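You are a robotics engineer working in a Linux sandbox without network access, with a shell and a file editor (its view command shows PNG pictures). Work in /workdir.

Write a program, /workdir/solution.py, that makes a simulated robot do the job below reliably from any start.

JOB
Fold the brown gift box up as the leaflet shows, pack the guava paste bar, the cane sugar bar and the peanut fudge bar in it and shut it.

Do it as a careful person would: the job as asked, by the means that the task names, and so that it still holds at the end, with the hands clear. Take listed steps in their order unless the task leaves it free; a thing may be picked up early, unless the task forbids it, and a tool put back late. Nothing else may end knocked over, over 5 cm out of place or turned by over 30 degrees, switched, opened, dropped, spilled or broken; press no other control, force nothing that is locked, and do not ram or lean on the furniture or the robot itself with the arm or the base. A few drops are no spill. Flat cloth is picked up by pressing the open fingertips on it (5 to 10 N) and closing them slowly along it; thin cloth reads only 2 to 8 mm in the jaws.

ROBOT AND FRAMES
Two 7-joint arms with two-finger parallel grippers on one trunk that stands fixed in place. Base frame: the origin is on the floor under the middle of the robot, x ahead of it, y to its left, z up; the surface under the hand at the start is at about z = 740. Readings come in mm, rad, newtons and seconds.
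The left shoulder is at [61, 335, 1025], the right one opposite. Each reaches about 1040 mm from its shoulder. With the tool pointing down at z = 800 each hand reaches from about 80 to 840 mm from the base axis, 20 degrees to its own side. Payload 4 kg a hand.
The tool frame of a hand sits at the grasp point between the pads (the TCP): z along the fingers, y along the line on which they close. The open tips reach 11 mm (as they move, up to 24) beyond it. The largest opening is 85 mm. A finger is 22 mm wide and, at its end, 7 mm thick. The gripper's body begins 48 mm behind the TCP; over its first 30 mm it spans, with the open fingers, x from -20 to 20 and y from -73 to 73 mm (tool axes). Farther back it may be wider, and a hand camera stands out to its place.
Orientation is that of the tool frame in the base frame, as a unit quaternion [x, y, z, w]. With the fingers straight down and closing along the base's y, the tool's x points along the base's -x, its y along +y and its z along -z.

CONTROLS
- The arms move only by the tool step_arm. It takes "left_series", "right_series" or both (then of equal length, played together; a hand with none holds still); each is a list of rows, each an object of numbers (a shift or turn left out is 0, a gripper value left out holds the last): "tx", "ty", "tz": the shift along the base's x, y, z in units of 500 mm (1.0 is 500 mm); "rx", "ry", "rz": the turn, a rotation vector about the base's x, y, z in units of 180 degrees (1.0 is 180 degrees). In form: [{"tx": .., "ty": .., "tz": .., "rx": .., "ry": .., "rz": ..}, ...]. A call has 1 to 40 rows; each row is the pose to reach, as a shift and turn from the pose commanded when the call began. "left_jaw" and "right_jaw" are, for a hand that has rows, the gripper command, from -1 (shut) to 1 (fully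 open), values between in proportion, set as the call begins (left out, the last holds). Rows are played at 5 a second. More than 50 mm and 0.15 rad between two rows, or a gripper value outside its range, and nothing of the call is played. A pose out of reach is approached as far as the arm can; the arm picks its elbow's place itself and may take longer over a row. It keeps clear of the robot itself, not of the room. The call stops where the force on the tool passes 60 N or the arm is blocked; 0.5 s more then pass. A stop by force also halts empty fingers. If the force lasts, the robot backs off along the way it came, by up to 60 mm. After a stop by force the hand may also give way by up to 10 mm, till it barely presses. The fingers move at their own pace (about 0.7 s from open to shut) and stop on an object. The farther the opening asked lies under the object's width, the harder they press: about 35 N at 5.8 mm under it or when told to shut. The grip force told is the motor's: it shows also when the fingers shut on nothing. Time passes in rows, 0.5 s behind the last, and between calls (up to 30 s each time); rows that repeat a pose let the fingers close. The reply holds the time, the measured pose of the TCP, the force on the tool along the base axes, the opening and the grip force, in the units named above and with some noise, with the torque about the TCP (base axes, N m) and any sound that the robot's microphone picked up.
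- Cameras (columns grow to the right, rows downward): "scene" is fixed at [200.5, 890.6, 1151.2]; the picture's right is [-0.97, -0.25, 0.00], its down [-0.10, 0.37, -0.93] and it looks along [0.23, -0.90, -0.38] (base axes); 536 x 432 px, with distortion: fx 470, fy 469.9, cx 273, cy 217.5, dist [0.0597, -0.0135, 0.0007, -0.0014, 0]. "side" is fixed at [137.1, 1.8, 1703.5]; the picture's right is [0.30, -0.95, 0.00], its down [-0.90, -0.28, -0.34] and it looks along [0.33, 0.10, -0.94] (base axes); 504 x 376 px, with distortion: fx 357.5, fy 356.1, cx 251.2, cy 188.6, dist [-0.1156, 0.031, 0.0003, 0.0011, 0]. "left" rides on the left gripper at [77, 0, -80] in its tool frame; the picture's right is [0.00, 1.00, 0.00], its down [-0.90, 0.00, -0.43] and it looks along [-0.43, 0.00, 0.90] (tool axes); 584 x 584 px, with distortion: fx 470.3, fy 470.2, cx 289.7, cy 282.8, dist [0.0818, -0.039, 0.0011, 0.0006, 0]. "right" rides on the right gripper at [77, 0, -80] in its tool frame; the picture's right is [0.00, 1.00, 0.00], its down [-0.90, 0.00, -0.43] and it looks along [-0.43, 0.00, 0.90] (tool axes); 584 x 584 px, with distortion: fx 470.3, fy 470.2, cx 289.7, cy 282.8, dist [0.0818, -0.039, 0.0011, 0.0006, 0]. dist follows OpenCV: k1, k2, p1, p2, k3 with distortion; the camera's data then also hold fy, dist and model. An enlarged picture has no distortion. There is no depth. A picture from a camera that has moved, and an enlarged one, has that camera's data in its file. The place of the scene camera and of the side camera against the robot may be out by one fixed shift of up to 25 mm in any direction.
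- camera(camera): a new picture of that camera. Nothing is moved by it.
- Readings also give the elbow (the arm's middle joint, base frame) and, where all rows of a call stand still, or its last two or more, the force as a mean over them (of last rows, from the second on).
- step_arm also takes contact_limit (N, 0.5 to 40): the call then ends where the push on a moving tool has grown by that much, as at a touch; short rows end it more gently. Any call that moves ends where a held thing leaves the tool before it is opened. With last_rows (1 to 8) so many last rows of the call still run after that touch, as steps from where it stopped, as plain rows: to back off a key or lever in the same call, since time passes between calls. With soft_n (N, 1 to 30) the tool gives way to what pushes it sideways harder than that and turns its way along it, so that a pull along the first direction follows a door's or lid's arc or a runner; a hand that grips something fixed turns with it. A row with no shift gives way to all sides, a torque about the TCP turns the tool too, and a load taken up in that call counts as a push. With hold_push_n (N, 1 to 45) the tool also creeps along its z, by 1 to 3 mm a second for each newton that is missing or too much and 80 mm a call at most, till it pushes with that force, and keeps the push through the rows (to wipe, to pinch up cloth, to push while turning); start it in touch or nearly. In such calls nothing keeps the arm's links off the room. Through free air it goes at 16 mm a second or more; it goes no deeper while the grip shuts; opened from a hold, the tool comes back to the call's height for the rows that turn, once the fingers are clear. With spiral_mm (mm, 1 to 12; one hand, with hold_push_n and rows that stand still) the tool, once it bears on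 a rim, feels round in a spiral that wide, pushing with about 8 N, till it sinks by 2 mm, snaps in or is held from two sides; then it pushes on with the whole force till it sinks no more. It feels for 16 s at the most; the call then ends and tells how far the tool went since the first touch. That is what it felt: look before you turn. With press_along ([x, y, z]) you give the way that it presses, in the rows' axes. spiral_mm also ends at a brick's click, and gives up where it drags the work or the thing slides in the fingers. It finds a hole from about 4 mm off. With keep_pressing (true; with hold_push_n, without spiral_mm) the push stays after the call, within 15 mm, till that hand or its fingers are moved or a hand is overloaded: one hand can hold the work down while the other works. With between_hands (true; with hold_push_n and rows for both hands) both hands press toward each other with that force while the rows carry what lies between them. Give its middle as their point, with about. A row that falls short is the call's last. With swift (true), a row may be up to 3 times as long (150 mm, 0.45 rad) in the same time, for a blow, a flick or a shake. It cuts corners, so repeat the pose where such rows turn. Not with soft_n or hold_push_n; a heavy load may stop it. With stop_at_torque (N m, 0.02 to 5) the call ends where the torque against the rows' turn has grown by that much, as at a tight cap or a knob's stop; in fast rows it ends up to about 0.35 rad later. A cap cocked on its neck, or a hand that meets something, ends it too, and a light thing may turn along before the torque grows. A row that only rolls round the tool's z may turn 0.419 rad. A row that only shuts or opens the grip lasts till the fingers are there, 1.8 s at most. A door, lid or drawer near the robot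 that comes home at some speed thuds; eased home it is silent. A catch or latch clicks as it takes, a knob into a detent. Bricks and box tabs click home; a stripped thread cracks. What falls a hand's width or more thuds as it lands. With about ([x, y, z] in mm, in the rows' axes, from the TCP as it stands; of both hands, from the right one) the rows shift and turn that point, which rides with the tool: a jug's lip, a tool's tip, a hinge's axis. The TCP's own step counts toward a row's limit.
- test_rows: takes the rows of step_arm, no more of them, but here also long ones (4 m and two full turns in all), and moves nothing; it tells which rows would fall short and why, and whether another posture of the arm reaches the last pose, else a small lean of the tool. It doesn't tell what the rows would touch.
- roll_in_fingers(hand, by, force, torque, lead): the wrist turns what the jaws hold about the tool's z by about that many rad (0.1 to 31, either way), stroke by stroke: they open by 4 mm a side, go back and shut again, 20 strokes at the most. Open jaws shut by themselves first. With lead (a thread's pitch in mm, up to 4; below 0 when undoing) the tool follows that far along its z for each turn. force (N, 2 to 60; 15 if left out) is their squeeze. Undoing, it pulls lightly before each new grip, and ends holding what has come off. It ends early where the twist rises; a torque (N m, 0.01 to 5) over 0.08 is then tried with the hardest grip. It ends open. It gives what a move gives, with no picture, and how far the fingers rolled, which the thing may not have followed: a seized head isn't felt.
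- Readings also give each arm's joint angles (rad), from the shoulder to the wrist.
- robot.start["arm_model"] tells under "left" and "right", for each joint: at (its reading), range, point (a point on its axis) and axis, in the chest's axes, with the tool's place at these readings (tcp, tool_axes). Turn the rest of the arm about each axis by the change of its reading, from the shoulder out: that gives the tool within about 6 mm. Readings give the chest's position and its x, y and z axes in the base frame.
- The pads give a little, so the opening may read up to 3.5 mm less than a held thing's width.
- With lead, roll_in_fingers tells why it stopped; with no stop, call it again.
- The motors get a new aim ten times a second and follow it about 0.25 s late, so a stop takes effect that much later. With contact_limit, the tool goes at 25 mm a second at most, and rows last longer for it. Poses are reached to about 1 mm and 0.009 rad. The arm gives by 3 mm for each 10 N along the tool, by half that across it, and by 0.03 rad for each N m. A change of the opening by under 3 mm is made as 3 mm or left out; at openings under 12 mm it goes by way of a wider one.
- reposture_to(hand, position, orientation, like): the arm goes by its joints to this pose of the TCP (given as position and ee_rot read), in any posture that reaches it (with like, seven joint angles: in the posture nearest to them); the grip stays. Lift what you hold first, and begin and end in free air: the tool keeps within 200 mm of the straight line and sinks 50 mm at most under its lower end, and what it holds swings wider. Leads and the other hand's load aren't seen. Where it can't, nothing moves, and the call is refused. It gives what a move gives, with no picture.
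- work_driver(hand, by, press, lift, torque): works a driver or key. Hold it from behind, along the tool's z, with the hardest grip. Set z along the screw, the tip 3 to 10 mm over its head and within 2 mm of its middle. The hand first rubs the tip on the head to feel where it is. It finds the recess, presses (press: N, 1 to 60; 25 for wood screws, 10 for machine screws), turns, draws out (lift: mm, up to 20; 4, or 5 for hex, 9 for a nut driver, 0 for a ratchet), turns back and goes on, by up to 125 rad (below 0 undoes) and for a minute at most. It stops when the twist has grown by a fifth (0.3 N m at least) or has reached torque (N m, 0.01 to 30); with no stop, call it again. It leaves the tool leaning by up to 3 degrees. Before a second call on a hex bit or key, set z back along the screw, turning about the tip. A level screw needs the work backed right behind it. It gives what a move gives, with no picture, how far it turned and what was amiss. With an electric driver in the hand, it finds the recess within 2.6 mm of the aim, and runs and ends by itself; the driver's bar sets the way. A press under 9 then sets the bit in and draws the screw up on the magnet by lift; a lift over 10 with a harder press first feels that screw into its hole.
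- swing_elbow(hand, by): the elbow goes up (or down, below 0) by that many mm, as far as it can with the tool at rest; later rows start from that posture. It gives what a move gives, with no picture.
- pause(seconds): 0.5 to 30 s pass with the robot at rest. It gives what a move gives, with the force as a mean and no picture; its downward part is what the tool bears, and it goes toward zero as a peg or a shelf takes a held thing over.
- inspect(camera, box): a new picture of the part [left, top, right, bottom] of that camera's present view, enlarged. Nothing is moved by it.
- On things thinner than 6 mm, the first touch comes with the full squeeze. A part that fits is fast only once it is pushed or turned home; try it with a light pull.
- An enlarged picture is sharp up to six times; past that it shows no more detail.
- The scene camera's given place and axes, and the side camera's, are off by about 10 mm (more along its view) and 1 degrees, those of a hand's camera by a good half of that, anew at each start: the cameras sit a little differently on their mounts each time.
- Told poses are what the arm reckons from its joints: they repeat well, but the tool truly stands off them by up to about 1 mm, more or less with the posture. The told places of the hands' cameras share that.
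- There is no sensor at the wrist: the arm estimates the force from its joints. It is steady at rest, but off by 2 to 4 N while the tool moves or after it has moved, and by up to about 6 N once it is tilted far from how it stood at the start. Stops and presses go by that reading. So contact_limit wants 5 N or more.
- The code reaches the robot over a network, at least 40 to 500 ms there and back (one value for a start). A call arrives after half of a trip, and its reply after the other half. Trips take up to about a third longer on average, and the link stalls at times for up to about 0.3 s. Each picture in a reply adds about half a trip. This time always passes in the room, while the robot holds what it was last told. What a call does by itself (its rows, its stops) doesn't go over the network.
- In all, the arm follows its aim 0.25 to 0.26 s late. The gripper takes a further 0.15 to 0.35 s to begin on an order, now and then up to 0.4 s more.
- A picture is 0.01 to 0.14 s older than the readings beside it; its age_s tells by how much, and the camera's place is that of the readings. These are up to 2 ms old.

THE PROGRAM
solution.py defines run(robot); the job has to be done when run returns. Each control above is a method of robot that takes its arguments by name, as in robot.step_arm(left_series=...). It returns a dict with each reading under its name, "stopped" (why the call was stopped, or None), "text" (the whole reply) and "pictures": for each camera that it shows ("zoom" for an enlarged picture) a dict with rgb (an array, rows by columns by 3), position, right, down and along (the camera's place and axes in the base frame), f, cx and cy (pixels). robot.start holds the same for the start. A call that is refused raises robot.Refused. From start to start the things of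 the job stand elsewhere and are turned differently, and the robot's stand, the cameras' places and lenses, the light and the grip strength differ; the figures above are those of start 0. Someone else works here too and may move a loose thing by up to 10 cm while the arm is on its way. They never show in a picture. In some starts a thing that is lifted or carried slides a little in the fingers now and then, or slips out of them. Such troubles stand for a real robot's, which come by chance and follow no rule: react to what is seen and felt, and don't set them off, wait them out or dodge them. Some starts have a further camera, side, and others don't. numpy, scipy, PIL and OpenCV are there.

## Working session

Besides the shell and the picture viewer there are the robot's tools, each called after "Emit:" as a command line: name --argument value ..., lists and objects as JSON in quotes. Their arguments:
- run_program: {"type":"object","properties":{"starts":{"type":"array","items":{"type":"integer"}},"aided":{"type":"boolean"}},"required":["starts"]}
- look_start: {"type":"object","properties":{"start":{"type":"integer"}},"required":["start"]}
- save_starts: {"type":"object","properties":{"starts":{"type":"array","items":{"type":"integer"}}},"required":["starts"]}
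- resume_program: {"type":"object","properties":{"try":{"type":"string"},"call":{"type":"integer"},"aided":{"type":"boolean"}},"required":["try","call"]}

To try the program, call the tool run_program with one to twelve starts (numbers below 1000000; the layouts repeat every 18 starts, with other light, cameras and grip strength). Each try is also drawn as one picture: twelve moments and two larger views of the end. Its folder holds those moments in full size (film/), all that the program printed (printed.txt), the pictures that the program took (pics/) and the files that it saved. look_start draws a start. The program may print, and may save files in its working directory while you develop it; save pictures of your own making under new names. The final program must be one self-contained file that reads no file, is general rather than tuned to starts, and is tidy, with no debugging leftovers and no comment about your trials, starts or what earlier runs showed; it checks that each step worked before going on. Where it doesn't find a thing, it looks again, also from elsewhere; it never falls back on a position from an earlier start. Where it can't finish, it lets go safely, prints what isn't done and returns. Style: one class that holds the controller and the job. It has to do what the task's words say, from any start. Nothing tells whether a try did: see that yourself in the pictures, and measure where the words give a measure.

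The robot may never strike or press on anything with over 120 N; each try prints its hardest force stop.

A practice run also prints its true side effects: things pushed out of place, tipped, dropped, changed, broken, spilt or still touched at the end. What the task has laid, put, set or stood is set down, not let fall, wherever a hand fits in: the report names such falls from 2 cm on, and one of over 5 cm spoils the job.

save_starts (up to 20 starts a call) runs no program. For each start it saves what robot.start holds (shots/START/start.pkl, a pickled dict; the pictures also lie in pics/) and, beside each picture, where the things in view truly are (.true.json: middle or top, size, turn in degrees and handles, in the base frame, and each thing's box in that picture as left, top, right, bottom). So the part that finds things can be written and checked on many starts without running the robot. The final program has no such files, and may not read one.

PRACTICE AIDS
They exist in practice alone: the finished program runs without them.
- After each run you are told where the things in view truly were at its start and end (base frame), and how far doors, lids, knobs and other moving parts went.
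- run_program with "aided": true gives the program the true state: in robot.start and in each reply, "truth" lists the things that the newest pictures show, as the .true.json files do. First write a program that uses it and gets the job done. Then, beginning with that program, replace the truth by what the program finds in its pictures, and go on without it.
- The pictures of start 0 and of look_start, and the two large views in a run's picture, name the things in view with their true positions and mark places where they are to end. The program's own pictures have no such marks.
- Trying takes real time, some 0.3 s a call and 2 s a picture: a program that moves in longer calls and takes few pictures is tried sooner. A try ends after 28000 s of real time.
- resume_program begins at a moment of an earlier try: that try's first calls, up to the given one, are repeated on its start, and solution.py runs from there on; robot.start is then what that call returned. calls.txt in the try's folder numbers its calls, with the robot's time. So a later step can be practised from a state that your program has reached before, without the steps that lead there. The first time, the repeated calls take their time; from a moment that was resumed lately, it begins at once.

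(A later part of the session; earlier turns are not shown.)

```bash
cd /workdir; cat w/core.py | sed -n 1,420p
```

```text
import re

import cv2
import numpy as np
from numpy.lib.stride_tricks import sliding_window_view
from scipy.ndimage import map_coordinates
from scipy.spatial.transform import Rotation

HANDS = ("left", "right")
SIDE = {"left": 1, "right": -1}
ELBOW_UP = [0.0, 0.3, -0.2, 1.6, 0.0, 1.3, -1.4]
UP = np.array([0.0, 0.0, 1.0])
TABLE_Z = 740.0
CORNER = (-11.0, 0.0, 24.0)     # edge of the shut fingertips on the side away from the camera
BAR_GRIP = (-6.0, 0.0, 22.3)    # where the middle of a held bar lies, level with the fingertips
BAR_SIZE = np.array([95.0, 40.0, 17.0])
FRONT, BACK = (0, -1), (0, 1)


class Trouble(Exception):
    """A step did not work."""


def vec(*values):
    return np.array(values, float)


def unit(v):
    v = np.asarray(v, float)
    return v / np.linalg.norm(v)


def flat(v):
    return vec(v[0], v[1], 0.0)


def sin(degrees):
    return np.sin(np.radians(degrees))


def cos(degrees):
    return np.cos(np.radians(degrees))


def turn(axis, degrees):
    return Rotation.from_rotvec(unit(axis) * np.radians(degrees)).as_matrix()


def pointing_down(yaw):
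    return turn(UP, yaw) @ np.diag([-1.0, 1.0, -1.0])


def split(rot, hand):
    """An orientation as lean (a rotation vector) and yaw, the yaw within the range of that hand's wrist."""
    axis = np.cross(-UP, rot[:, 2])
    size = np.linalg.norm(axis)
    lean = axis / size * np.arctan2(size, -rot[2, 2]) if size > 1e-9 else np.zeros(3)
    upright = Rotation.from_rotvec(-lean).as_matrix() @ rot
    yaw = np.degrees(np.arctan2(upright[1, 0], upright[0, 0])) + 180
    return np.r_[lean, np.radians(SIDE[hand] * ((SIDE[hand] * yaw + 45) % 360 - 45))]


def join(parts):
    return Rotation.from_rotvec(parts[:3]).as_matrix() @ pointing_down(np.degrees(parts[3]))


def fingertips(opening):
    """The point midway between the fingertips, in the tool frame."""
    return vec(0, 0, np.sqrt(57.15 ** 2 - (opening / 2 - 6) ** 2) - 33)


# -------------------------------------------------------------------- shapes


def mirrored(half):
    return [*half, *[(-x, y) for x, y in half[::-1]]]


def blank_panels():
    """name: (the panel it hangs on, a point of its crease, the way it sticks out, its outline), on the flat blank."""
    ear = [(88.5, 57.6), (137, 57.6), (140.1, 62), (140.1, 102.5), (115.5, 116.6), (88.5, 118.5)]
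    wing = [(82.3, 122.5), (93.5, 125), (102, 128.8), (113, 137), (129, 155), (138, 170), (138, 206), (82.3, 225.5)]
    tuck = [(77.8, 230), (77.8, 267), (75, 277.5), (66.7, 285.8), (55.5, 288.7)]
    inner = [(159.7, 53.4), (222, 50.6), (222.2, 41), (224, 38), (224, 21), (222.2, 18)]
    panels = {
        "base": (None, (0, 0), BACK, mirrored([(91, -56), (91, 56)])),
        "front wall": ("base", (0, -56), FRONT, mirrored([(88.5, -56), (88.5, -119.3), (10.5, -119.3), (6, -110.5)])),
        "back wall": ("base", (0, 56), BACK, mirrored([(88.5, 56), (88.5, 120)])),
        "lid": ("back wall", (0, 120), BACK, mirrored([(82.3, 120), (82.3, 230)])),
        "tuck": ("lid", (0, 230), BACK, mirrored(tuck)),
    }
    for hand in HANDS:
        for name, parent, outline in (
                ("outer wall", "base", [(91, -56.8), (154.7, -56.8), (154.7, 56.8), (91, 56.8)]),
                ("wall top", hand + " outer wall", [(154.7, -55), (159.7, -53.4), (159.7, 53.4), (154.7, 55)]),
                ("inner wall", hand + " wall top", inner + [(x, -y) for x, y in inner[::-1]]),
                ("front ear", "front wall", [(x, -y) for x, y in ear]),
                ("back ear", "back wall", ear),
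                ("wing", "lid", wing)):
            outline = [(-SIDE[hand] * x, y) for x, y in outline]
            panels[hand + " " + name] = (parent, outline[0], (-SIDE[hand], 0), outline)
    return panels


PANELS = blank_panels()


def card_faces(bends):
    """Both faces of every panel, in the box's frame, for the given bends of the creases."""
    frames, faces = {None: (np.eye(3), UP)}, []
    for name, (parent, crease, out, outline) in PANELS.items():
        rot, origin = frames[parent]
        bend = turn(np.cross(flat(out), UP), bends.get(name, 0))
        frames[name] = rot, origin = rot @ bend, origin + rot @ (flat(crease) - bend @ flat(crease))
        faces += [np.c_[outline, np.full(len(outline), z)] @ rot.T + origin for z in (-0.8, 0.8)]
    return faces


def bar_faces():
    ring = vec((-1, -1), (1, -1), (1, 1), (-1, 1)) * BAR_SIZE[:2] / 2
    low, high = np.c_[ring, np.zeros(4)], np.c_[ring, np.full(4, BAR_SIZE[2])]
    return [high] + [vec(low[i - 1], low[i], high[i], high[i - 1]) for i in range(4)]


def placed(points, place):
    """Points of a thing's own frame when it stands on the table at (x, y, heading)."""
    return points @ turn(UP, place[2]).T + (place[0], place[1], TABLE_Z)


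# -------------------------------------------------------------------- pictures


def ramp(values, low, high):
    return np.clip((values - low) / (high - low), 0, 1)


def read_picture(picture):
    """A picture without distortion, its colours told relative to the table's, which is the coolest thing in sight."""
    lens = vec((picture["f"], 0, picture["cx"]), (0, picture.get("fy", picture["f"]), picture["cy"]), (0, 0, 1))
    rgb = cv2.undistort(np.asarray(picture["rgb"], np.float32), lens, vec(*picture.get("dist", np.zeros(5))))
    red, green, blue = np.log(cv2.GaussianBlur(rgb, (0, 0), 0.7) + 4).transpose(2, 0, 1)
    tints = np.stack([red - blue, green - (red + blue) / 2, (red + green + blue) / 3])
    bright = tints[:, tints[2] > np.percentile(tints[2], 70) - 0.7]
    table = np.median(bright[:, bright[0] < np.percentile(bright[0], 8) + 0.15], axis=1)
    warm, green, light = tints - table[:, None, None]
    lit = ramp(light, -1.6, -1.3)
    return {"lens": lens, "eye": vec(*picture["position"]),
            "axes": np.column_stack([picture["right"], picture["down"], picture["along"]]),
            "warm": warm, "green": green, "light": light,
            "card": lit * (2 * ramp(warm, 0.1, 0.65) - 1) * ramp(abs(green - 0.05), 0.15, 0.1)}


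def project(view, points, mount):
    """Pixels of points; `mount` is the camera's shift (mm) and turn (degrees) from its told place."""
    seen = ((points - view["eye"]) @ view["axes"] - mount[:3]) @ Rotation.from_rotvec(mount[3:], degrees=True).as_matrix()
    seen[..., 2] = np.maximum(seen[..., 2], 10)
    return (seen @ view["lens"].T)[..., :2] / seen[..., 2:]


def sample(image, pixels):
    return map_coordinates(image, [pixels[..., 1], pixels[..., 0]], order=1)


def silhouette(shape, faces):
    mask = np.zeros(shape, np.float32)
    for face in faces:
        cv2.fillPoly(mask, [np.round(face * 16).astype(np.int32)], 1, shift=4)
    return mask


def match_outline(evidence, faces, reach):
    """Follow the rim of the faces' silhouette and look across it for the rim in the picture.
    `evidence` is 1 on the thing, -1 beside it and 0 where that is not known. Gives for each match the two corners
    it lies between, its share of the way, the rim's normal and the offset, and the number of places looked at."""
    corners = np.vstack(faces)
    ends = np.cumsum([len(face) for face in faces])
    following = np.arange(1, ends[-1] + 1)
    following[ends - 1] = np.r_[0, ends[:-1]]
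    sides = corners[following] - corners
    lengths = np.linalg.norm(sides, axis=1) + 1e-6
    counts = np.minimum(lengths / 4, 200).astype(int)
    first = np.repeat(np.arange(len(corners)), counts)
    share = np.concatenate([(np.arange(count) + 0.5) / count for count in counts])
    spots = corners[first] + sides[first] * share[:, None]
    normals = sides[first, ::-1] * (1, -1) / lengths[first, None]
    mask = silhouette(evidence.shape, faces)
    inward = sample(mask, spots - 2 * normals) - sample(mask, spots + 2 * normals)
    rim = (abs(inward) > 0.95) & (abs(sample(evidence, spots - 4 * normals) * sample(evidence, spots + 4 * normals)) > 0.1)
    first, share, spots, normals = first[rim], share[rim], spots[rim], normals[rim] * np.sign(inward[rim, None])
    steps = np.arange(-reach - 4, reach + 5)
    across = sliding_window_view(sample(evidence, spots[:, None] + normals[:, None] * steps[:, None]), 9, axis=1)
    clarity = np.minimum(across[..., :4].mean(axis=2), -across[..., 5:].mean(axis=2))
    best = np.argmax(clarity - abs(steps[4:-4]) * 0.2 / reach, axis=1)
    each = np.arange(len(best))
    offsets = best - reach + across[each, best, 2:7].sum(axis=1) / 2
    clear = clarity[each, best] > 0.4
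    return first[clear], following[first[clear]], share[clear, None], normals[clear], offsets[clear], len(clear)


def fit_outline(evidences, draw, start, spread, reaches=(24, 24, 12, 12, 6, 6, 3, 3)):
    """Adjust values till the faces that `draw` gives for each picture lie on the outlines seen.
    Gives the values, their uncertainties and the share of the outline that fits."""
    values, spread = vec(*start), vec(*spread)
    for reach in reaches:
        drawn = draw(values)
        nudged = [draw(values + step) for step in np.eye(len(values)) * 0.05]
        slopes, offsets, tried = [], [], 0
        for i, evidence in enumerate(evidences):
            first, second, share, normals, found, count = match_outline(evidence, drawn[i], reach)
            motion = np.stack([np.vstack(other[i]) - np.vstack(drawn[i]) for other in nudged]) / 0.05
            slopes.append(((motion[:, first] * (1 - share) + motion[:, second] * share) * normals).sum(axis=2).T)
            offsets.append(found)
            tried += count
        slopes, offsets, change = np.vstack(slopes), np.concatenate(offsets), np.zeros(len(values))
        for _ in range(4):
            weights = 0.25 / (1 + ((offsets - slopes @ change) / (reach / 3)) ** 2) ** 2
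            certainty = slopes.T * weights @ slopes + np.diag(spread ** -2)
            change = np.linalg.solve(certainty, slopes.T * weights @ offsets + (start - values) / spread ** 2)
        values = values + change
    return values, np.sqrt(np.diag(np.linalg.inv(certainty))), np.sum(abs(offsets) < 2) / max(tried, 40)


class GiftBoxPacker:
    def __init__(self, robot):
        self.robot = robot
        self.state = robot.start
        self.aim = {hand: self.pose(hand) for hand in HANDS}
        self.mount = {hand: np.zeros(6) for hand in HANDS}
        self.box = vec(0, 0, 0)
        self.bends = dict.fromkeys(PANELS, 0.0)

    # ---------------------------------------------------------------- moving

    def call(self, control, **arguments):
        reply = getattr(self.robot, control)(**arguments)
        if "left_position" in reply:
            self.state = reply
        return reply

    def pose(self, hand):
        return vec(*self.state[hand + "_position"]), Rotation.from_quat(self.state[hand + "_ee_rot"]).as_matrix()

    def force(self, hand):
        return vec(*self.state[hand + "_wrist_force"])

    def opening(self, hand):
        return self.state[hand + "_opening"]

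    def settle(self, *hands):
        """Take the measured pose as the commanded one, which holds while the hand bears no load."""
        for hand in hands:
            self.aim[hand] = self.pose(hand)

    def wait(self, seconds):
        self.call("pause", seconds=seconds)

    def move_both(self, ways, jaws=None, step=45, swing=0.14, rest=0, **options):
        """Lead each hand through its list of poses, the hands keeping pace with each other."""
        last = dict(self.aim)
        rows = {hand: [] for hand in ways}
        for i in range(max(map(len, ways.values()))):
            goal = {hand: way[min(i, len(way) - 1)] for hand, way in ways.items()}
            shift = {hand: goal[hand][0] - last[hand][0] for hand in ways}
            change = {hand: split(goal[hand][1], hand) - split(last[hand][1], hand) for hand in ways}
            count = int(max(max(np.linalg.norm(shift[h]) / step, (np.linalg.norm(change[h][:3]) + abs(change[h][3])) / swing)
                            for h in ways)) + 1
            for hand in ways:
                place, rot = last[hand]
                rows[hand] += [(place + shift[hand] * k / count, join(split(rot, hand) + change[hand] * k / count))
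                               for k in range(1, count + 1)]
            last = goal
        for hand in ways:
            rows[hand] += [last[hand]] * rest
        for first in range(0, max(map(len, rows.values())), 40):
            arguments = dict(options)
            for hand in ways:
                chunk = rows[hand][first:first + 40]
                arguments[hand + "_series"] = [self.row(self.aim[hand], pose) for pose in chunk]
                self.aim[hand] = chunk[-1]
                if jaws and jaws.get(hand) is not None:
                    arguments[hand + "_jaw"] = float(np.clip(jaws[hand] / 42.5 - 1, -1, 1))
            reply = self.call("step_arm", **arguments)
            short, stopped = "out of reach" in reply["text"], reply["stopped"]
            if short or stopped:
                self.settle(*ways)
            if short:
                raise Trouble("a pose is out of reach")
            if stopped and "left the tool" in stopped:
                done = first + int(re.search(r"row (\d+)", reply["text"]).group(1)) - 1
                return self.move_both({hand: rows[hand][done:] or rows[hand][-1:] for hand in ways}, jaws, step, swing, **options)
            if stopped and "contact_limit" not in options:
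                raise Trouble("the arm was stopped: " + stopped)
            if stopped:
                return True
        return False

    @staticmethod
    def row(base, pose):
        values = np.r_[(pose[0] - base[0]) / 500, Rotation.from_matrix(pose[1] @ base[1].T).as_rotvec() / np.pi]
        return dict(zip(("tx", "ty", "tz", "rx", "ry", "rz"), map(float, values)))

    def move(self, hand, *poses, jaw=None, **options):
        return self.move_both({hand: poses}, {hand: jaw}, **options)

    def shift(self, hand, offset, **options):
        place, rot = self.aim[hand]
        return self.move(hand, (place + offset, rot), **options)

    def grip(self, hand, opening):
        self.shift(hand, 0, jaw=opening)

    def travel(self, hand, pose, over, jaw=None):
        """Up to the height `over` above the table, across, and down to the pose."""
        place, rot = self.aim[hand]
        level = TABLE_Z + over
        if place[2] < level - 5:
            self.move(hand, (vec(*place[:2], level), rot))
        self.move(hand, (vec(*pose[0][:2], max(level, pose[0][2])), pose[1]), pose, jaw=jaw, rest=1)

    def stand_by(self, hand):
        """Out of the way, with the elbow up."""
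        place, rot = self.aim[hand]
        if place[2] < TABLE_Z + 280:
            self.move(hand, (vec(*place[:2], TABLE_Z + 300), rot))
        self.call("reposture_to", hand=hand, position=[430, 420 * SIDE[hand], TABLE_Z + 320], like=ELBOW_UP,
                  orientation=Rotation.from_matrix(pointing_down(270 * SIDE[hand])).as_quat().tolist())
        self.settle(hand)

    def touch_down(self, hand, depth):
        return self.shift(hand, -UP * depth, contact_limit=5, step=2)

    # ---------------------------------------------------------------- looking

    def snap(self, hand):
        return dict(read_picture(self.call("camera", camera=hand)["pictures"][hand]), hand=hand)

    def look_at(self, hand, spot, yaw, height):
        """A picture with a spot of the table as near its middle as the arm's reach allows."""
        rot = pointing_down(yaw * SIDE[hand])
        shoulder = vec(61, 335 * SIDE[hand], TABLE_Z + height)
        out = flat(spot) + rot[:, 0] * (0.42 * (height + 80) - 77) - flat(shoulder)
        farthest = np.sqrt(685 ** 2 - (height + 25) ** 2)
        self.move(hand, (shoulder + out * min(1, farthest / np.linalg.norm(out)), rot), jaw=85, rest=2)
        return self.snap(hand)

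    def pixels(self, view, points):
        return project(view, points, self.mount[view["hand"]])

    def drawn(self, view, faces, place):
        return [self.pixels(view, placed(face, place)) for face in faces]

    def cover(self, views, faces, place):
        """Card pixels less table pixels under the faces."""
        return sum(np.vdot(view["card"], silhouette(view["card"].shape, self.drawn(view, faces, place))) for view in views)

    def search(self, views, around, reach, sweep):
        """The place of the box, within `reach` mm and `sweep` degrees, at which it covers most card."""
        faces = card_faces(self.bends)[::2]
        points = np.vstack([0.75 * face + 0.25 * face.mean(axis=0) for face in faces])

        def best_shift(start, reach, step):
            line = np.arange(-reach, reach + 1, step)
            shifts = np.stack(np.meshgrid(line, line, [0]), axis=-1).reshape(-1, 1, 3)
            scores = sum(sample(view["card"], self.pixels(view, placed(points, start) + shifts)).sum(axis=1) for view in views)
            return start + shifts[scores.argmax(), 0]

        rough = [best_shift(around + (0, 0, swing), reach, 20) for swing in range(-sweep, sweep + 1, 10)]
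        finer = [best_shift(start + (0, 0, swing), 20, 5) for start in rough for swing in (-3, 0, 3)]
        return max(finer, key=lambda place: self.cover(views, faces, place))

    def calibrate(self, views):
        """Find how each camera sits on its hand, together with the flat blank's place."""
        faces = card_faces({})

        def draw(values):
            mounts = dict(zip(HANDS, values[3:].reshape(2, 6)))
            return [[project(view, placed(face, values), mounts[view["hand"]]) for face in faces] for view in views]

        values, doubt, share = fit_outline([view["card"] for view in views], draw, np.r_[self.box, np.zeros(12)],
                                           [30, 30, 5] + [8, 8, 10, 1, 1, 1] * 2, (30, 30, 24, 24, 12, 12, 6, 6, 3, 3))
        self.box, self.mount = values[:3], dict(zip(HANDS, values[3:].reshape(2, 6)))
        print("calib", values.round(2).tolist(), doubt.round(2).tolist(), share)
        return share > 0.7

    def survey(self):
        views = []
        for hand in HANDS:
            self.stand_by(hand)
            views += [self.look_at(hand, (x, 270 * SIDE[hand]), 270, height) for x, height in ((400, 400), (620, 340))]
            self.stand_by(hand)
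        self.box = self.search(views, vec(520, 0, -90), 320, 180)
        print("coarse", self.box)
        middle = self.point((0, 50, 0))
        for hand in HANDS:
            views += [self.look_at(hand, middle, yaw, height) for yaw, height in ((270, 220), (160, 300), (45, 260))]
            self.stand_by(hand)
        self.calibrate(views)

    # ---------------------------------------------------------------- the box's frame

    def axes(self):
        return turn(UP, self.box[2])

    def point(self, local):
        return vec(*self.box[:2], TABLE_Z) + self.axes() @ np.asarray(local, float)

    def local(self, hand, tip):
        place, rot = self.pose(hand)
        return self.axes().T @ (place + rot @ tip - self.point((0, 0, 0)))

    def tool(self, local, tip, camera, lean=0, toward=None):
        """The pose with `tip` at a point of the box's frame, the camera on the side `camera`,
        leaning by `lean` degrees toward a direction (the camera's, unless given)."""
        camera = unit(flat(camera))
        toward = camera if toward is None else unit(flat(toward))
        upright = np.column_stack([camera, np.cross(-UP, camera), -UP])
        rot = self.axes() @ turn(np.cross(UP, toward), lean) @ upright
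        return self.point(local) - rot @ tip, rot

    # ---------------------------------------------------------------- holding and dragging
```

```bash
cd /workdir; cat w/core.py | sed -n 420,740p
```

```text
    # ---------------------------------------------------------------- holding and dragging

    def hold(self, hand, spot, camera, over, force=20, lean=0, height=0):
        """Press the open fingertips on the card and keep them there."""
        self.travel(hand, self.tool((*spot, height + 12 + 11 * sin(lean)), fingertips(85), camera, lean), over, jaw=85)
        if not self.touch_down(hand, 22):
            raise Trouble("the card was not felt under the fingers")
        self.shift(hand, 0, rest=4, hold_push_n=force, keep_pressing=True, press_along=[0, 0, -1])

    def let_go(self, hand):
        self.shift(hand, UP * 30)
        self.settle(hand)

    def drag(self, hand, spot, stations, over):
        """Slide the box through the given places (x, y, heading), pressing across a short crease."""
        camera = (-1, 0)
        self.hold(hand, spot, camera, over, force=10)
        height = self.pose(hand)[0][2] - TABLE_Z
        way = []
        for goal in stations:
            start = self.box
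            for part in np.linspace(0, 1, int(abs(goal[2] - start[2]) / 10) + 2)[1:]:
                self.box = start + (goal - start) * part
                way.append(self.tool((*spot, height), vec(0, 0, 0), camera))
        self.move(hand, *way, step=16, swing=0.09, rest=1, hold_push_n=10, press_along=[0, 0, -1])
        self.let_go(hand)

    def at_front_wall(self, hand, height=32):
        return self.tool((-50 * SIDE[hand], -56, height), fingertips(0), (-SIDE[hand], 0))

    def pinch_front_wall(self, hand):
        self.travel(hand, self.at_front_wall(hand, 90), 330, jaw=36)
        self.move(hand, self.at_front_wall(hand), step=20)
        self.grip(hand, 0)
        self.mark("pinched", hand)

    def release_front_wall(self, hand):
        self.grip(hand, 36)
        self.move(hand, self.at_front_wall(hand, 100))

    def carry(self, hand, goal):
        """Slide the box to another place (x, y, heading) by its pinched front wall."""
        start, way = self.box, []
        for part in np.linspace(0, 1, 11)[1:]:
            self.box = start + (goal - start) * part
            way.append(self.at_front_wall(hand))
        self.move(hand, *way, step=20, rest=2)

    # ---------------------------------------------------------------- raising flaps

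    def behind(self, hinge, out, angle, radius, lean):
        """The pose whose fingertip edge lies on an arc round a crease."""
        spot = flat(hinge) + radius * (flat(out) * cos(angle) + UP * sin(angle))
        return self.tool(spot, CORNER, out, lean)

    def scoop(self, hand, hinge, out, length, top, over):
        """Push on the edge of a flat flap and lead it up till its crease keeps it off the table."""
        place, rot = self.behind(hinge, out, 0, length + 10, -3)
        self.travel(hand, (place + UP * 8, rot), over, jaw=0)
        if not self.touch_down(hand, 16):
            raise Trouble("the table was not felt")
        level = UP * (self.local(hand, CORNER)[2] - 0.4)

        def arc(angle, radius):
            place, rot = self.behind(hinge, out, angle, radius, min(40, 2.8 * angle - 3, 110 - angle))
            return place + level, rot

        rise = [arc(a, length - 4 - 9 * cos(a) ** 2) for a in (0, 0, 2, 4, 6, 9, 12, 16, *range(20, top + 1, 5))]
        self.move(hand, arc(0, length + 6), *rise, step=6)
        self.mark("scooped", hand)
        self.wait(2)
        loaded = self.force(hand)
        self.move(hand, arc(top - 5, length + 12), arc(50, length + 20), arc(25, length + 24), step=25, rest=1)
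        self.mark("backed %.1f" % np.linalg.norm(loaded - self.force(hand)), hand)
        self.settle(hand)

    def swing_up(self, hand, pivot, out, reach, camera, top, last_lean, pull):
        """Pinch a scooped flap, whose crease lies `reach` from the pivot, and lead that crease round the pivot."""
        def arc(angle, lean, radius=reach, depth=32):
            crease = flat(pivot) + UP + radius * (flat(out) * cos(angle) + UP * sin(angle))
            return self.tool(crease, fingertips(0) + vec(0, 0, depth), camera, lean, out)

        self.move(hand, self.behind(pivot, out, 18, reach + 120, 10), arc(0, 20, reach + 110, 85), arc(0, 46, depth=80), jaw=34)
        self.move(hand, arc(0, 46), step=15)
        self.grip(hand, 0)
        self.mark("pinched", hand)
        way = [arc(top * part, 46 + (last_lean - 46) * part ** 2, reach + pull * min(1, 4 * part)) for part in np.linspace(0, 1, 13)[1:]]
        self.move(hand, *way, step=14)
        self.wait(4)
        self.mark("swung", hand)
        self.move(hand, arc(0.8 * top, last_lean + 8), arc(0.58 * top, last_lean + 20), step=20)
        self.grip(hand, 34)
        self.move(hand, arc(0.58 * top, last_lean + 20, depth=85), step=25)
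        self.settle(hand)
        self.mark("freed", hand)

    def overbend(self, hand, hinge, out, start):
        """Press a wall far past upright, so that it stands upright once it has sprung back."""
        way = [self.behind(hinge, out, a, 50, np.clip(115 - a, 0, 42)) for a in [*range(start, 145, 10), 149]]
        self.move(hand, *way, step=12)
        self.wait(20)
        self.mark("overbent", hand)
        self.move(hand, *way[-2:3:-2], self.behind(hinge, out, 40, 75, 40))
        self.mark("released", hand)

    def raise_front_wall(self):
        self.hold("right", (0, 170), BACK, 80)
        self.scoop("left", (25, -56), FRONT, 63.3, 75, 80)
        self.move("left", self.behind((25, -56), FRONT, 14, 75, 40))
        self.overbend("left", (25, -56), FRONT, 20)
        self.let_go("right")

    def raise_back_wall(self):
        self.stand_by("right")
        self.hold("left", (0, -8), FRONT, 130, force=25, lean=20)
        self.scoop("right", (0, 230), BACK, 58.5, 90, 80)
        self.swing_up("right", (0, 56), BACK, 174, (-1, 0), 108, 10, 4)
        self.let_go("left")
        self.hold("left", (180, 0), (1, 0), 130, lean=13)
        self.move("right", self.tool((-25, 290, 200), CORNER, BACK, 20), self.tool((-25, 230, 19), CORNER, BACK, 42), jaw=0)
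        self.move("right", self.tool((-25, 115, 19), CORNER, BACK, 42), step=15)
        self.mark("behind", "right")
        self.overbend("right", (-25, 56), BACK, 25)
        self.let_go("left")

    def fold_ears(self, side):
        hand = HANDS[side > 0]

        def finger(x, y, z=22, lean=40, swing=0.0):
            toward = vec(side * sin(lean), -swing, 0)
            return self.tool((x * side, y, z), fingertips(0), (side, 0), np.degrees(np.arcsin(np.linalg.norm(toward))), toward)

        def on_ear(wall, angle):
            x = 88.5 + 36 * cos(angle) + 11
            y = 56 - 36 * sin(angle) + 12 * np.clip(3 * cos(angle), -1, 1)
            late = np.clip((angle - 60) / 70, 0, 1)
            if wall > 0:
                return finger(x, y, 17, 40 - 12 * late, (y + 3) / 88 * min(1, 2 * late))
            return finger(x, -y, 17 + 15 * late, 40 - 30 * late)

        self.travel(hand, finger(165, 92), 130, jaw=0)
        for wall, top in ((1, 175), (-1, 156)):
            self.move(hand, finger(165, 92 * wall), on_ear(wall, -22), step=25)
            self.move(hand, *[on_ear(wall, a) for a in np.linspace(-10, top, 18)], step=12)
            self.wait(14)
            self.mark("ear", hand)
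            self.move(hand, *[on_ear(wall, a) for a in (140, 120, 100, 80)], finger(165, 20 * wall), step=20)
            self.mark("released", hand)

    def crease_side(self, side):
        """Roll the box over the edge of its base, so that the table bends the side flap up."""
        hand = HANDS[side > 0]
        place, rot = self.at_front_wall(hand)
        pivot = self.point((91 * side, 0, 0))
        way = [(pivot + UP * min(3, angle) + roll @ (place - pivot), roll @ rot)
               for angle in range(0, 61, 6) for roll in [turn(self.axes()[:, 1], angle * side)]]
        self.move(hand, *way, swing=0.11)
        self.wait(4)
        self.mark("rolled", hand)
        self.move(hand, *way[::-1], swing=0.11, rest=2)
        self.mark("level", hand)

    def straighten_back_wall(self):
        """The back wall has opened a little by now: turn it to the right hand and push it upright."""
        def finger(x, y, z):
            return self.tool((x, y, z), CORNER, BACK, 42)

        home = self.box
        self.carry("left", home - (0, 0, 45))
        self.travel("right", finger(240, 118, 50), 300, jaw=0)
        self.move("right", finger(25, 118, 50))
        self.mark("behind", "right")
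        self.move("right", finger(25, 52, 50), step=10, rest=3)
        self.mark("wall", "right")
        self.move("right", finger(25, 100, 50), finger(260, 100, 130), self.tool((330, 60, 200), CORNER, (1, 0), 10))
        self.mark("wall", "right")
        self.carry("left", home)
        self.mark("carried")

    @staticmethod
    def curled(side, outer, inner, along=48):
        """A point on the outside of the inner wall, for given bends of the outer wall and of the two creases above it."""
        x, z = 91.0, 1.0
        for length, angle in ((63.7, outer), (5, outer + inner / 2), (along, outer + inner), (1, outer + inner - 90)):
            x, z = x + length * cos(angle), z + length * sin(angle)
        return vec(side * x, 0, z)

    def roll_side(self, side):
        hand = HANDS[side > 0]

        def comb(spot, lean, opening, offset):
            return self.tool(spot + vec(0, -8, 0), fingertips(opening) + vec(0, side * offset, 0), FRONT, lean, (side, 0))

        def leading(spot, opening):
            return comb(spot, 50, opening, opening / 2 + 9)

        self.move(hand, comb(vec(280 * side, 0, 130), 20, 0, 0), leading(vec(250 * side, 0, 22), 0), jaw=0)
        self.move(hand, leading(vec(208 * side, 0, 22), 0), *[leading(self.curled(side, outer, 8), 0) for outer in (18, 28, 38, 48)], step=12)
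        self.mark("comb", hand)
        self.move(hand, *[leading(self.curled(side, outer, 8), 62) for outer in (58, 68, 78)], step=12, jaw=62)
        self.move(hand, *[leading(self.curled(side, *bends), 62) for bends in ((86, 15), (90, 30), (90, 45))], step=10)
        self.mark("comb", hand)
        for z, lean, opening, rest in ((42, 42, 62, 1), (38, 31, 58, 1), (34, 20, 52, 1), (32, 6, 40, 35), (20, 0, 32, 1)):
            self.move(hand, comb(vec(92.5 * side, 0, z), lean, opening, -opening / 2), jaw=opening, step=10, swing=0.08, rest=rest)
            self.mark("squeeze", hand)

        def astride(z, opening):
            return self.tool((92.5 * side, 30, z), fingertips(opening) - vec(0, side * opening / 2, 0), FRONT, 28)

        self.move(hand, astride(22, 24), jaw=24, step=10)
        self.move(hand, astride(16, 16), jaw=16, step=10, rest=1)
        self.move(hand, astride(18, 7), jaw=7, step=0.6, rest=2)
        self.mark("squeeze", hand)
        self.touch_down(hand, 14)
        self.shift(hand, -UP * 2, rest=2)
        self.mark("palm", hand)
        self.grip(hand, 26)
        self.move(hand, astride(90, 26))

    # ---------------------------------------------------------------- packing

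    def pick_up(self, hand, bar, opening):
        yaw = SIDE[hand] * (SIDE[hand] * bar[2] % 180)
        rot = pointing_down(yaw)
        place = vec(*bar[:2], TABLE_Z + 7) - rot @ BAR_GRIP
        self.travel(hand, (place, rot), 90, jaw=66)
        self.grip(hand, opening)
        self.shift(hand, UP * 28)
        self.mark("bar %.0f" % self.state[hand + "_gripper_force"], hand)

    def lay_in(self, hand, x):
        """Lay the held bar across the box; near a wall the hand leans away from it."""
        def over(x, z, lean=0):
            return self.tool((x, 2, z), BAR_GRIP, FRONT, lean, (-np.sign(x) or 1, 0))

        beside, lean = -200 * SIDE[hand], abs(x) / 3
        self.move(hand, over(beside, 35), over(beside, 86), over(x / 2, 86), over(x, 60, lean), over(x, 22, lean), step=30)
        self.touch_down(hand, 18)
        self.mark("down", hand)
        self.grip(hand, 46)
        self.move(hand, over(x, 60, lean), over(x / 2, 90), over(beside, 110), step=30)

    # ---------------------------------------------------------------- shutting

    def at_tuck(self, hand, bend=0, above=22, back=0):
        return self.tool((-20 * SIDE[hand], 59 + back, 175), fingertips(0) + vec(0, 0, above), (-SIDE[hand], 0), bend, FRONT)

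    def pinch_tuck(self, hand):
        self.travel(hand, self.at_tuck(hand, above=80), 320, jaw=50)
        self.move(hand, self.at_tuck(hand), step=20)
        self.grip(hand, 0)
        self.mark("pinched", hand)

    def release_tuck(self, hand, bend=0):
        self.grip(hand, 40)
        self.move(hand, self.at_tuck(hand, bend, 80), step=25)

    def fold_wing(self, side):
        hand = HANDS[side > 0]

        def finger(x, y):
            return self.tool((x * side, y, 128), fingertips(0), FRONT, 50, (side, 0))

        def on_wing(angle):
            return finger(87 + 40 * cos(angle), 57 - 40 * sin(angle) + 12 * np.clip(3 * cos(angle), -1, 1))

        self.travel(hand, finger(190, 90), 250, jaw=0)
        self.move(hand, on_wing(-30), step=25)
        self.move(hand, *[on_wing(a) for a in np.linspace(-10, 162, 18)], step=12)
        self.wait(14)
        self.mark("wing", hand)
        self.move(hand, *[on_wing(a) for a in (140, 120, 100, 80)], finger(190, 10), step=20)
        self.mark("released", hand)

    def across_tuck(self, hand, tip, lean, opening, finger):
        """The jaws along the box's depth, with the tip of the front (-1) or rear (1) finger at (y, z)."""
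        return self.tool((0, *tip), fingertips(opening) + vec(0, SIDE[hand] * finger * opening / 2, 0), (-SIDE[hand], 0), lean, FRONT)

    def shut_lid(self, hand):
        def on_tuck(angle):
            tip = 58 - 46 * sin(angle) + 7 * np.clip(1.5 * cos(angle - 25), 0, 1), 176 + 46 * cos(angle)
            return self.across_tuck(hand, tip, -15 * min(1, angle / 80), 60, -1)

        def on_lid(angle, lean):
            tip = 57 - 75 * sin(angle) + cos(angle), 65 + 75 * cos(angle) + sin(angle)
            return self.across_tuck(hand, tip, lean, 38, 1)

        self.move(hand, *[self.at_tuck(hand, bend, back=bend / 10) for bend in range(10, 101, 10)], swing=0.1)
        self.wait(14)
        self.mark("tuck", hand)
        self.move(hand, *[self.at_tuck(hand, bend) for bend in (90, 80, 70)], swing=0.1)
        self.mark("tuck", hand)
        self.release_tuck(hand, 70)
        self.mark("released", hand)
        self.move(hand, self.at_tuck(hand, 30, 90), self.across_tuck(hand, (40, 245), 0, 60, -1), on_tuck(35), jaw=60)
        self.move(hand, *[on_tuck(a) for a in range(50, 81, 10)], step=10)
        self.mark("comb", hand)
        self.move(hand, *[on_tuck(a) for a in range(90, 111, 10)], step=10)
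        self.mark("comb", hand)
        self.move(hand, on_lid(0, -15), jaw=38, step=4, rest=2)
        self.mark("vee", hand)
        for angles in ((8, 16, 24), (32, 40, 48), (56,), (64,)):
            self.move(hand, *[on_lid(a, max(a - 32, -15)) for a in angles], step=10)
            self.mark("lid", hand)
        for a, lean in ((70, 18), (78, 5), (86, 0)):
            self.move(hand, on_lid(a, lean), step=10)
            self.mark("lid", hand)
        self.let_go(hand)
        self.mark("free", hand)
        self.move(hand, self.tool((15, -40, 84), fingertips(0), (1, 0)), jaw=0, rest=2)
        self.touch_down(hand, 26)
        self.mark("home", hand)
        self.shift(hand, -UP * 2, rest=10)
        self.mark("home", hand)
        self.let_go(hand)
        self.mark("free", hand)
```

```bash
cd /workdir; for f in dev.py mk2.sh f1.py f3.py f4.py f5.py f7.py g1.py off.py c3.py c4.py mock.py t5.py log.py mont.py; do echo "#### $f"; cat w/$f; done
```

```text
#### dev.py


import json
class Dev(GiftBoxPacker):
    def __init__(s,robot):
        super().__init__(robot); s.n=0; s.T={}; s.note(robot.start); s.snd=[]
    def note(s,r):
        for t in r.get('truth') or []: s.T[t['name'].replace('brown gift box ','')]=dict(t,at=s.n)
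    def call(s,name,**k):
        r=super().call(name,**k); s.n+=1; s.note(r)
        ex=[l for l in r.get('text','').split('\n') if not l.startswith(('left_','right_','chest','time','left joints','right joints'))]
        s.snd+=[l[:90] for l in r.get('text','').split('\n') if 'leant' in l or 'sound' in l.lower() or 'click' in l.lower() or 'heard' in l.lower()]
        if 'out of reach' in r.get('text',''): print('REACH',s.n,ex,[r[h+'_joint angles'] for h in HANDS])
        with open('log.jsonl','a') as f: f.write(json.dumps(dict(n=s.n,name=name,k=k,r={a:b for a,b in r.items() if a not in('pictures','text')},extra=ex))+'\n')
        return r
    shown={}
    def ang(s):
        out=[]
        for n,v in sorted(s.T.items()):
            if 'now' in v and abs(v['now']-s.shown.get(n,0))>=1:
                s.shown[n]=v['now']; out.append('%s=%.0f'%(''.join(w[0] for w in n.split()) if n!='lid' else n,v['now'])+('' if v['at']==s.n else '?'))
        return ' '.join(out)
    watch=None
    def mark(s,tag,hand=None):
        t='[%d] %s'%(s.n,tag); b=s.T.get('brown gift box')
        if hand: t+=' %s f%s o%.0f'%(s.local(hand,vec(*CORNER)).round().astype(int).tolist(),(s.axes().T@s.force(hand)).round().astype(int).tolist(),s.opening(hand))
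        if b and b['at']==s.n:
            d=s.axes().T@(vec(*b['centre'])-s.point((0,0,1))); t+=' box%+.0f%+.0f%+.0f/%+.0f'%(*d,(b['yaw']-s.box[2]+180)%360-180)+(' t%d'%b['tilt'] if b['tilt'] else '')
        print(t.replace(', ',','),s.ang(),*s.snd); s.snd=[]
    def peek(s,P,half,c='side'):
        k=s.robot.start['pictures'].get(c) or s.call('camera',camera=c)['pictures'][c]
        d=np.asarray(P,float)-k['position']; z=d@k['along']
        u=k['cx']+k['f']*(d@k['right'])/z; v=k['cy']+k['f']*(d@k['down'])/z; w=k['f']*half/z
        H,W=k['rgb'].shape[:2]
        return s.call('inspect',camera=c,box=[int(q) for q in (max(0,u-w),max(0,v-w),min(W,u+w),min(H,v+w))])
    def see(s,local,half,c='side'): return s.peek(s.point(local),half,c)
    def truebox(s):
        if s.T.get('brown gift box',{}).get('at')!=s.n: s.call('camera',camera='side')
        b=s.T['brown gift box']; s.box=vec(*b['centre'][:2],s.box[2]+(b['yaw']-s.box[2]+180)%360-180)
    def bar(s,name):
        s.call('camera',camera='side'); b=s.T[name]; return vec(*b['centre'][:2],b['yaw'])
    def shove(s,hand,name,to):
        x,y,a=s.bar(name); yaw=SIDE[hand]*((SIDE[hand]*a-90)%180+90)
        s.travel(hand,(vec(x,y,TABLE_Z+26),pointing_down(yaw)),90,jaw=70); s.grip(hand,38); print(name,s.opening(hand),s.state[hand+'_gripper_force'])
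        s.move(hand,(vec(x,y,TABLE_Z+55),pointing_down(yaw)),(vec(*to,TABLE_Z+55),pointing_down(90*SIDE[hand])),step=30); s.touch_down(hand,35); s.grip(hand,70); s.let_go(hand)
#### mk2.sh
#!/bin/bash
cd /workdir; cat w/core.py w/dev.py "$@" > solution.py; python3 -m py_compile solution.py
#### f1.py
def run(robot):
    s=Dev(robot)
    try:
        for h in HANDS: s.stand_by(h); print(s.state['time'],s.state[h+'_joint angles'])
        s.shove('right','peanut fudge bar',(620,-470)); s.stand_by('right')
        s.shove('left','cane sugar bar',(540,490)); s.stand_by('left')
        s.call('camera',camera='side'); s.truebox(); print(s.box)
        a=s.box[2]
        s.drag('right',(-88,0),[vec(340,80,a),vec(340,80,-180),vec(415,80,-180)],80); s.mark('dragged'); s.truebox(); print(s.box)
        s.see((0,-100,0),50)
        s.raise_front_wall(); s.truebox(); s.see((0,175,60),50)
        s.raise_back_wall(); s.stand_by('left'); s.stand_by('right'); s.call('camera',camera='side'); s.mark('walls'); s.truebox()
        s.drag('right',(157,0),[vec(480,0,-90)],130); s.mark('dragged'); s.truebox()
    except Trouble as e: print('TROUBLE',s.n,e)
#### f3.py
def run(robot):
    s=Dev(robot)
    try:
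        s.box=vec(480,0,-90); s.truebox()
        s.move('left',s.at_front_wall('left',90),s.at_front_wall('left'),step=20); s.grip('left',0); s.carry('left',vec(430,0,-90)); s.truebox(); s.see((140,0,30),70)
        s.fold_ears(1); s.release_front_wall('left'); s.stand_by('left'); s.pinch_front_wall('right'); s.see((-140,0,30),70)
        s.fold_ears(-1); s.straighten_back_wall(); s.see((140,0,30),70); s.crease_side(1); s.release_front_wall('right'); s.stand_by('right'); s.truebox(); print(s.box)
        s.pinch_front_wall('left'); s.see((-140,0,30),70); s.crease_side(-1); s.truebox(); print(s.box); s.see((130,0,30),30)
        s.roll_side(1); s.release_front_wall('left'); s.stand_by('left'); s.truebox(); s.pinch_front_wall('right')
        s.see((-130,0,30),30); s.roll_side(-1); s.release_front_wall('right')
        for h in HANDS: s.stand_by(h)
        s.see((0,0,30),130); s.mark('free')
    except Trouble as e: print('TROUBLE',s.n,e)
#### f4.py
def run(robot):
    s=Dev(robot)
    try:
        s.box=vec(430,0,-90); s.truebox(); s.see((110,30,40),45); s.straighten_back_wall(); s.truebox(); s.see((110,30,40),45)
        s.roll_side(1); s.release_front_wall('left'); s.stand_by('left'); s.truebox(); s.pinch_front_wall('right')
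        s.see((-110,30,40),45); s.roll_side(-1); s.release_front_wall('right')
        for h in HANDS: s.stand_by(h)
        s.see((0,0,30),130); s.mark('free')
    except Trouble as e: print('TROUBLE',s.n,e)
#### f5.py
def run(robot):
    s=Dev(robot)
    try:
        s.box=vec(430,0,-90); s.truebox(); s.pinch_front_wall('right'); s.carry('right',vec(440,-90,-90)); s.release_front_wall('right'); s.stand_by('right'); s.truebox()
        for name,h,x,o in (('guava paste bar','left',47,33),('cane sugar bar','left',-47,38),('peanut fudge bar','right',0,37)):
            s.pick_up(h,s.bar(name),o); s.lay_in(h,x); s.stand_by(h); s.see((0,0,30),110)
            b=s.T[name]; print(name,(s.axes().T@(vec(*b['centre'])-s.point((0,0,0)))).round(),b['yaw'],b['tilt']); s.mark('laid'); s.truebox()
        s.pinch_tuck('left'); s.see((110,50,130),60); s.fold_wing(1); s.release_tuck('left'); s.stand_by('left'); s.stand_by('right')
        s.pinch_tuck('right'); s.see((-110,50,130),60); s.fold_wing(-1); s.stand_by('left'); s.see((0,0,130),110,'scene')
        s.shut_lid('right'); s.stand_by('right'); s.wait(10); s.see((0,0,30),130); s.mark('end')
    except Trouble as e: print('TROUBLE',s.n,e)
#### f7.py
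def run(robot):
    s=Dev(robot)
    try:
        s.box=vec(440,-90,-90); s.truebox(); s.release_tuck('right'); s.move('right',s.at_front_wall('right',270)); s.pinch_front_wall('right'); s.carry('right',vec(430,-150,0)); s.release_front_wall('right'); s.stand_by('right'); s.truebox()
        s.hold('left',(-97,0),(-1,0),260,force=12,lean=22,height=60); s.mark('held','left'); s.pinch_tuck('right'); s.see((0,0,130),110,'side')
        s.shut_lid('right'); s.let_go('left'); s.stand_by('right'); s.stand_by('left'); s.wait(10); s.see((0,0,30),130); s.mark('end'); s.see((0,0,30),110,'scene')
    except Trouble as e: print('TROUBLE',s.n,e)
#### g1.py
def run(robot):
    s=Dev(robot)
    try:
        s.survey(); b=s.T['brown gift box']; print('true',b['centre'],b['yaw'],'t',s.state['time'])
    except Trouble as e: print('TROUBLE',s.n,e)
#### off.py
import sys,glob,json,pickle,time; sys.path.insert(0,'/workdir/w')
from core import *
from vis import load
from mont import mont
def truth(i):
    T={}
    for f in glob.glob(f'/workdir/shots/{i%18}/pics/*.true.json')+glob.glob(f'/workdir/shots/{900+i%18}/pics/*.true.json'):
        for t in json.load(open(f))['things']: T[t['name']]=t
    return T
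def views(d):
    out=[]
    for f in sorted(glob.glob(d+'/pics/*.png')):
        h=f[:-4].split('_')[-1]
        if h in HANDS: p=load(f); out.append(dict(read_picture(p),hand=h,rgb=p['rgb'],file=f))
    return out
class Off(GiftBoxPacker):
    def __init__(s):
        s.mount={h:np.zeros(6) for h in HANDS}; s.box=vec(0,0,0); s.bends=dict.fromkeys(PANELS,0.0)
    def overlay(s,v,faces=None,place=None,key=None):
        im=cv2.undistort(v['rgb'][:,:,::-1].copy(),v['lens'],vec(*load(v['file'])['dist'])) if key is None else cv2.cvtColor(((v[key]+1)*110).astype(np.uint8),cv2.COLOR_GRAY2BGR)
        for f in (faces or card_faces(s.bends)[1::2]): cv2.polylines(im,[np.round(s.pixels(v,placed(f,s.box if place is None else place))*16).astype(np.int32)],True,(0,0,255),1,cv2.LINE_AA,4)
        return im
#### c3.py
from off import *
from vis import grid
X,Y=np.meshgrid(np.arange(-240,240,0.5),np.arange(300,-130,-0.5)); P=np.dstack([X,Y,X*0+1]); acc=np.zeros(X.shape); n=np.zeros(X.shape)
for d in sorted(glob.glob('/workdir/runs/044*')):
    i=int(d.split('start')[-1]); V=views(d)[2:]; s=Off(); b=truth(i)['brown gift box']; t0=time.time()
    s.box=s.search(V[:4],vec(520,0,-90),320,180); print(i,s.box,b['centre'],b['yaw'],'%.1f'%(time.time()-t0),end=' '); s.calibrate(V)
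    pickle.dump((s.box,s.mount),open(d+'/cal.pkl','wb'))
    for v in V[4:]:
        e=sample(v['card'],s.pixels(v,placed(P,s.box))); k=abs(e)>0; acc+=e; n+=cv2.dilate((abs(e)>0.7).astype(np.uint8),np.ones((7,7)))*k
m=acc/np.maximum(n,1); np.save('/tmp/blank.npy',m)
#### c4.py
from off import *
X,Y=np.meshgrid(np.arange(1100,50,-5),np.arange(750,-750,-5),indexing='ij'); P=np.dstack([X,Y,X*0+740.])
ims=[]
for d in sorted(glob.glob('/workdir/runs/044*')):
    V=views(d)[2:]; s=Off(); s.box,s.mount=pickle.load(open(d+'/cal.pkl','rb'))
    W=[];L=[]
    for v in V:
        px=s.pixels(v,P); seen=sample((v['light']>-1.2).astype(np.float32),px)>0.99
        W.append(np.where(seen,sample(v['warm'],px),np.nan)); L.append(np.where(seen,sample(v['light'],px),np.nan))
    w=np.nan_to_num(np.nanmedian(W,0),nan=-0.2); l=np.nan_to_num(np.nanmedian(L,0),nan=-2)
    ims.append(cv2.applyColorMap(np.clip((w+0.2)/0.6*255,0,255).astype(np.uint8),cv2.COLORMAP_TURBO))
mont(ims,3,(600,420),'/tmp/m.png',list(range(9)))
#### mock.py
"""kinematic stand-in for the robot: min-norm IK, records margins"""
import sys,json; sys.path.insert(0,'/workdir/w')
from kin import *
HANDS=('left','right')
QS={'left':[-0.127,0.159,0.016,1.641,-0.007,1.34,-1.422],'right':[-0.19,0.162,-0.059,1.635,0.009,1.342,-1.443]}
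class Mock:
    class Refused(Exception): pass
    def __init__(s,start=12):
        s.A,st=arms(start); s.q={h:np.array(QS[h]) for h in HANDS}; s.open={h:85 for h in HANDS}; s.log=[]; s.tag=''; s.t=0
        s.start=dict(s.reply(),pictures={})
    def reply(s,stopped=None):
        r=dict(stopped=stopped,text='',time=s.t)
        for h in HANDS:
            p,R,P,_=s.A[h].fk(s.q[h]); r.update({h+'_position':p,h+'_ee_rot':Rot.from_matrix(R).as_quat(),h+'_wrist_force':[0,0,0],h+'_opening':s.open[h],h+'_gripper_force':3,h+'_joint angles':s.q[h],h+'_elbow':P[3]})
        return r
    def rec(s,hs):
        c=clear(s.A,s.q['left'],s.q['right'])
        for h in hs:
            a=s.A[h]; q=s.q[h]; p,R,P,_=a.fk(q); m=np.minimum(q-a.lim[:,0],a.lim[:,1]-q)
            s.log.append(dict(tag=s.tag,h=h,margin=m.min(),j=int(m.argmin())+1,elbow=P[3][2],wrist=P[5],clear=c[0],armclear=next(x for x in c if x[1] in('upper','fore','wrist') and x[2] in('upper','fore','wrist')),q=q.copy(),P=P,p=p,R=R))
    def step_arm(s,**k):
        hs=[h for h in HANDS if h+'_series' in k]; base={h:s.A[h].fk(s.q[h])[:2] for h in hs}; n=len(k[hs[0]+'_series'])
        if 'contact_limit' in k: n=max(1,int(n*0.55))
        for h in hs:
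            if h+'_jaw' in k: s.open[h]=max(2,(k[h+'_jaw']+1)*42.5)
        for i in range(n):
            for h in hs:
                r=k[h+'_series'][i]; p=base[h][0]+500*np.array([r['tx'],r['ty'],r['tz']]); R=Rot.from_rotvec(np.pi*np.array([r['rx'],r['ry'],r['rz']])).as_matrix()@base[h][1]
                p0,R0=s.A[h].fk(s.q[h])[:2]
                s.q[h]=s.A[h].ik(s.q[h],(p+p0)/2,Rot.from_rotvec(Rot.from_matrix(R@R0.T).as_rotvec()/2).as_matrix()@R0,it=1); s.q[h]=s.A[h].ik(s.q[h],p,R,it=2)
            if i%2==0 or i==n-1: s.rec(hs)
        s.t+=n*0.2+0.5
        return s.reply('touch' if 'contact_limit' in k else None)
    def pause(s,seconds): s.t+=seconds; return s.reply()
    def reposture_to(s,hand,position,orientation,like):
        a=s.A[hand]; R=Rot.from_quat(orientation).as_matrix(); best=None
        for j7 in (-2.5,-1.2,0,1.2,2.5):
            q=np.array(like,float); q[6]=j7; q=a.ik(q,np.array(position,float),R,it=25,pull=np.r_[like[:6],q[6]],gain=0.0)
            for _ in range(15): q=a.ik(q,np.array(position,float),R,it=1,pull=np.array(like,float),gain=0.3)
            q=a.ik(q,np.array(position,float),R,it=4)
            if (q>a.lim[:,0]).all() and (q<a.lim[:,1]).all() and (best is None or np.linalg.norm(q-like)<np.linalg.norm(best-like)): best=q
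        s.q[hand]=best; s.t+=3; return s.reply()
    def swing_elbow(s,hand,by):
        a=s.A[hand]; q=s.q[hand]; p,R,P,_=a.fk(q); goal=P[3][2]+by
        for _ in range(200):
            J=a.jac(q)[2]; n=np.linalg.svd(J)[2][-1]; z=a.fk(q)[2][3][2]
            if abs(z-goal)<3: break
            c=[a.ik(q+sg*0.02*n,p,R,it=2) for sg in (1,-1)]; e=[abs(a.fk(x)[2][3][2]-goal) for x in c]
            if min(e)>=abs(z-goal): break
            q=c[int(np.argmin(e))]
        s.q[hand]=q; s.rec([hand]); return s.reply()
    def summary(s,by_tag=False):
        out=[]
        for tag in (list(dict.fromkeys(l['tag'] for l in s.log)) if by_tag else [None]):
            L=[l for l in s.log if tag is None or l['tag']==tag]
            m=min(L,key=lambda l:l['margin']); c=min(L,key=lambda l:l['clear']); ac=min(L,key=lambda l:l['armclear']); w=min(L,key=lambda l:l['wrist'][0] if abs(l['wrist'][1])<250 else 999)
            out.append('%s margin %.2f(%s%d) elbow %.0f clear %s arms %s wristX %.0f..%.0f'%(tag or '',m['margin'],m['h'][0],m['j'],min(l['elbow'] for l in L),c['clear'],ac['armclear'][0],w['wrist'][0],max(l['wrist'][0] for l in L)))
        return '\n'.join(out)
#### t5.py
import sys; sys.path.insert(0,'w')
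from core import *; from mock import *
class P(GiftBoxPacker):
    def mark(s,*a): pass
    def snap(s,h): return None
    def search(s,*a): return s.true
    def calibrate(s,v): pass
for b in ((356,31,-54),(435,217,-72),(655,85,132),(513,-184,-135),(566,-19,-15),(700,-100,-90)):
    m=Mock(); p=P(m); p.true=vec(*b); p.survey(); print(m.summary())
#### log.py
import json,sys,numpy as np,glob
sys.path.insert(0,'/workdir/w')
from core import *
d0=sorted(glob.glob('/workdir/runs/%s*'%sys.argv[1]))[0]; a,b=int(sys.argv[2]),int(sys.argv[3]); hs=sys.argv[4] if len(sys.argv)>4 else 'lr'
for l in open(d0+'/log.jsonl'):
    d=json.loads(l); r=d['r']
    if not a<=d['n']<=b: continue
    t='%d %s'%(d['n'],d['name'][:4])
    if 'left_position' in r:
        t+=' t%.0f'%r['time']
        for h in HANDS:
            if h[0] in hs:
                s=split(Rotation.from_quat(r[h+'_ee_rot']).as_matrix(),h)
                t+=' %s%s y%.0f l%.0f f%s o%.0f'%(h[0].upper(),np.round(r[h+'_position'],1).tolist(),np.degrees(s[3]),np.degrees(np.linalg.norm(s[:3])),np.round(r[h+'_wrist_force']).astype(int).tolist(),r[h+'_opening'])
                if 'j' in hs: t+=' j%s'%np.round(r[h+'_joint angles'],2).tolist()
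    bx=[x for x in r.get('truth',[]) if x['name']=='brown gift box']
    if bx: t+=' box%s %g'%([int(v) for v in bx[0]['centre']],bx[0]['yaw'])
    print(t.replace(', ',','),*[e[:110] for e in d['extra'] if 'x' in hs])
#### mont.py
import sys, cv2, numpy as np
def mont(files, cols, size, out, labels=None):
    ims=[]
    for i,f in enumerate(files):
        im=cv2.imread(f) if isinstance(f,str) else f
        if im is None: im=np.zeros((size[1],size[0],3),np.uint8)
        s=min(size[0]/im.shape[1],size[1]/im.shape[0])
        im=cv2.resize(im,None,fx=s,fy=s,interpolation=cv2.INTER_AREA if s<1 else cv2.INTER_CUBIC)
        c=np.zeros((size[1],size[0],3),np.uint8); c[:im.shape[0],:im.shape[1]]=im[:size[1],:size[0]]
        cv2.putText(c,str(labels[i] if labels else i),(4,16),0,0.55,(0,255,255),2)
        ims.append(c)
    while len(ims)%cols: ims.append(np.zeros_like(ims[0]))
    cv2.imwrite(out,np.vstack([np.hstack(ims[i:i+cols]) for i in range(0,len(ims),cols)]))
if __name__=='__main__':
    fs=sys.argv[5:]
    mont(fs,int(sys.argv[2]),(int(sys.argv[3]),int(sys.argv[4])),sys.argv[1],[f.split('/')[-1][:-4] for f in fs])
```

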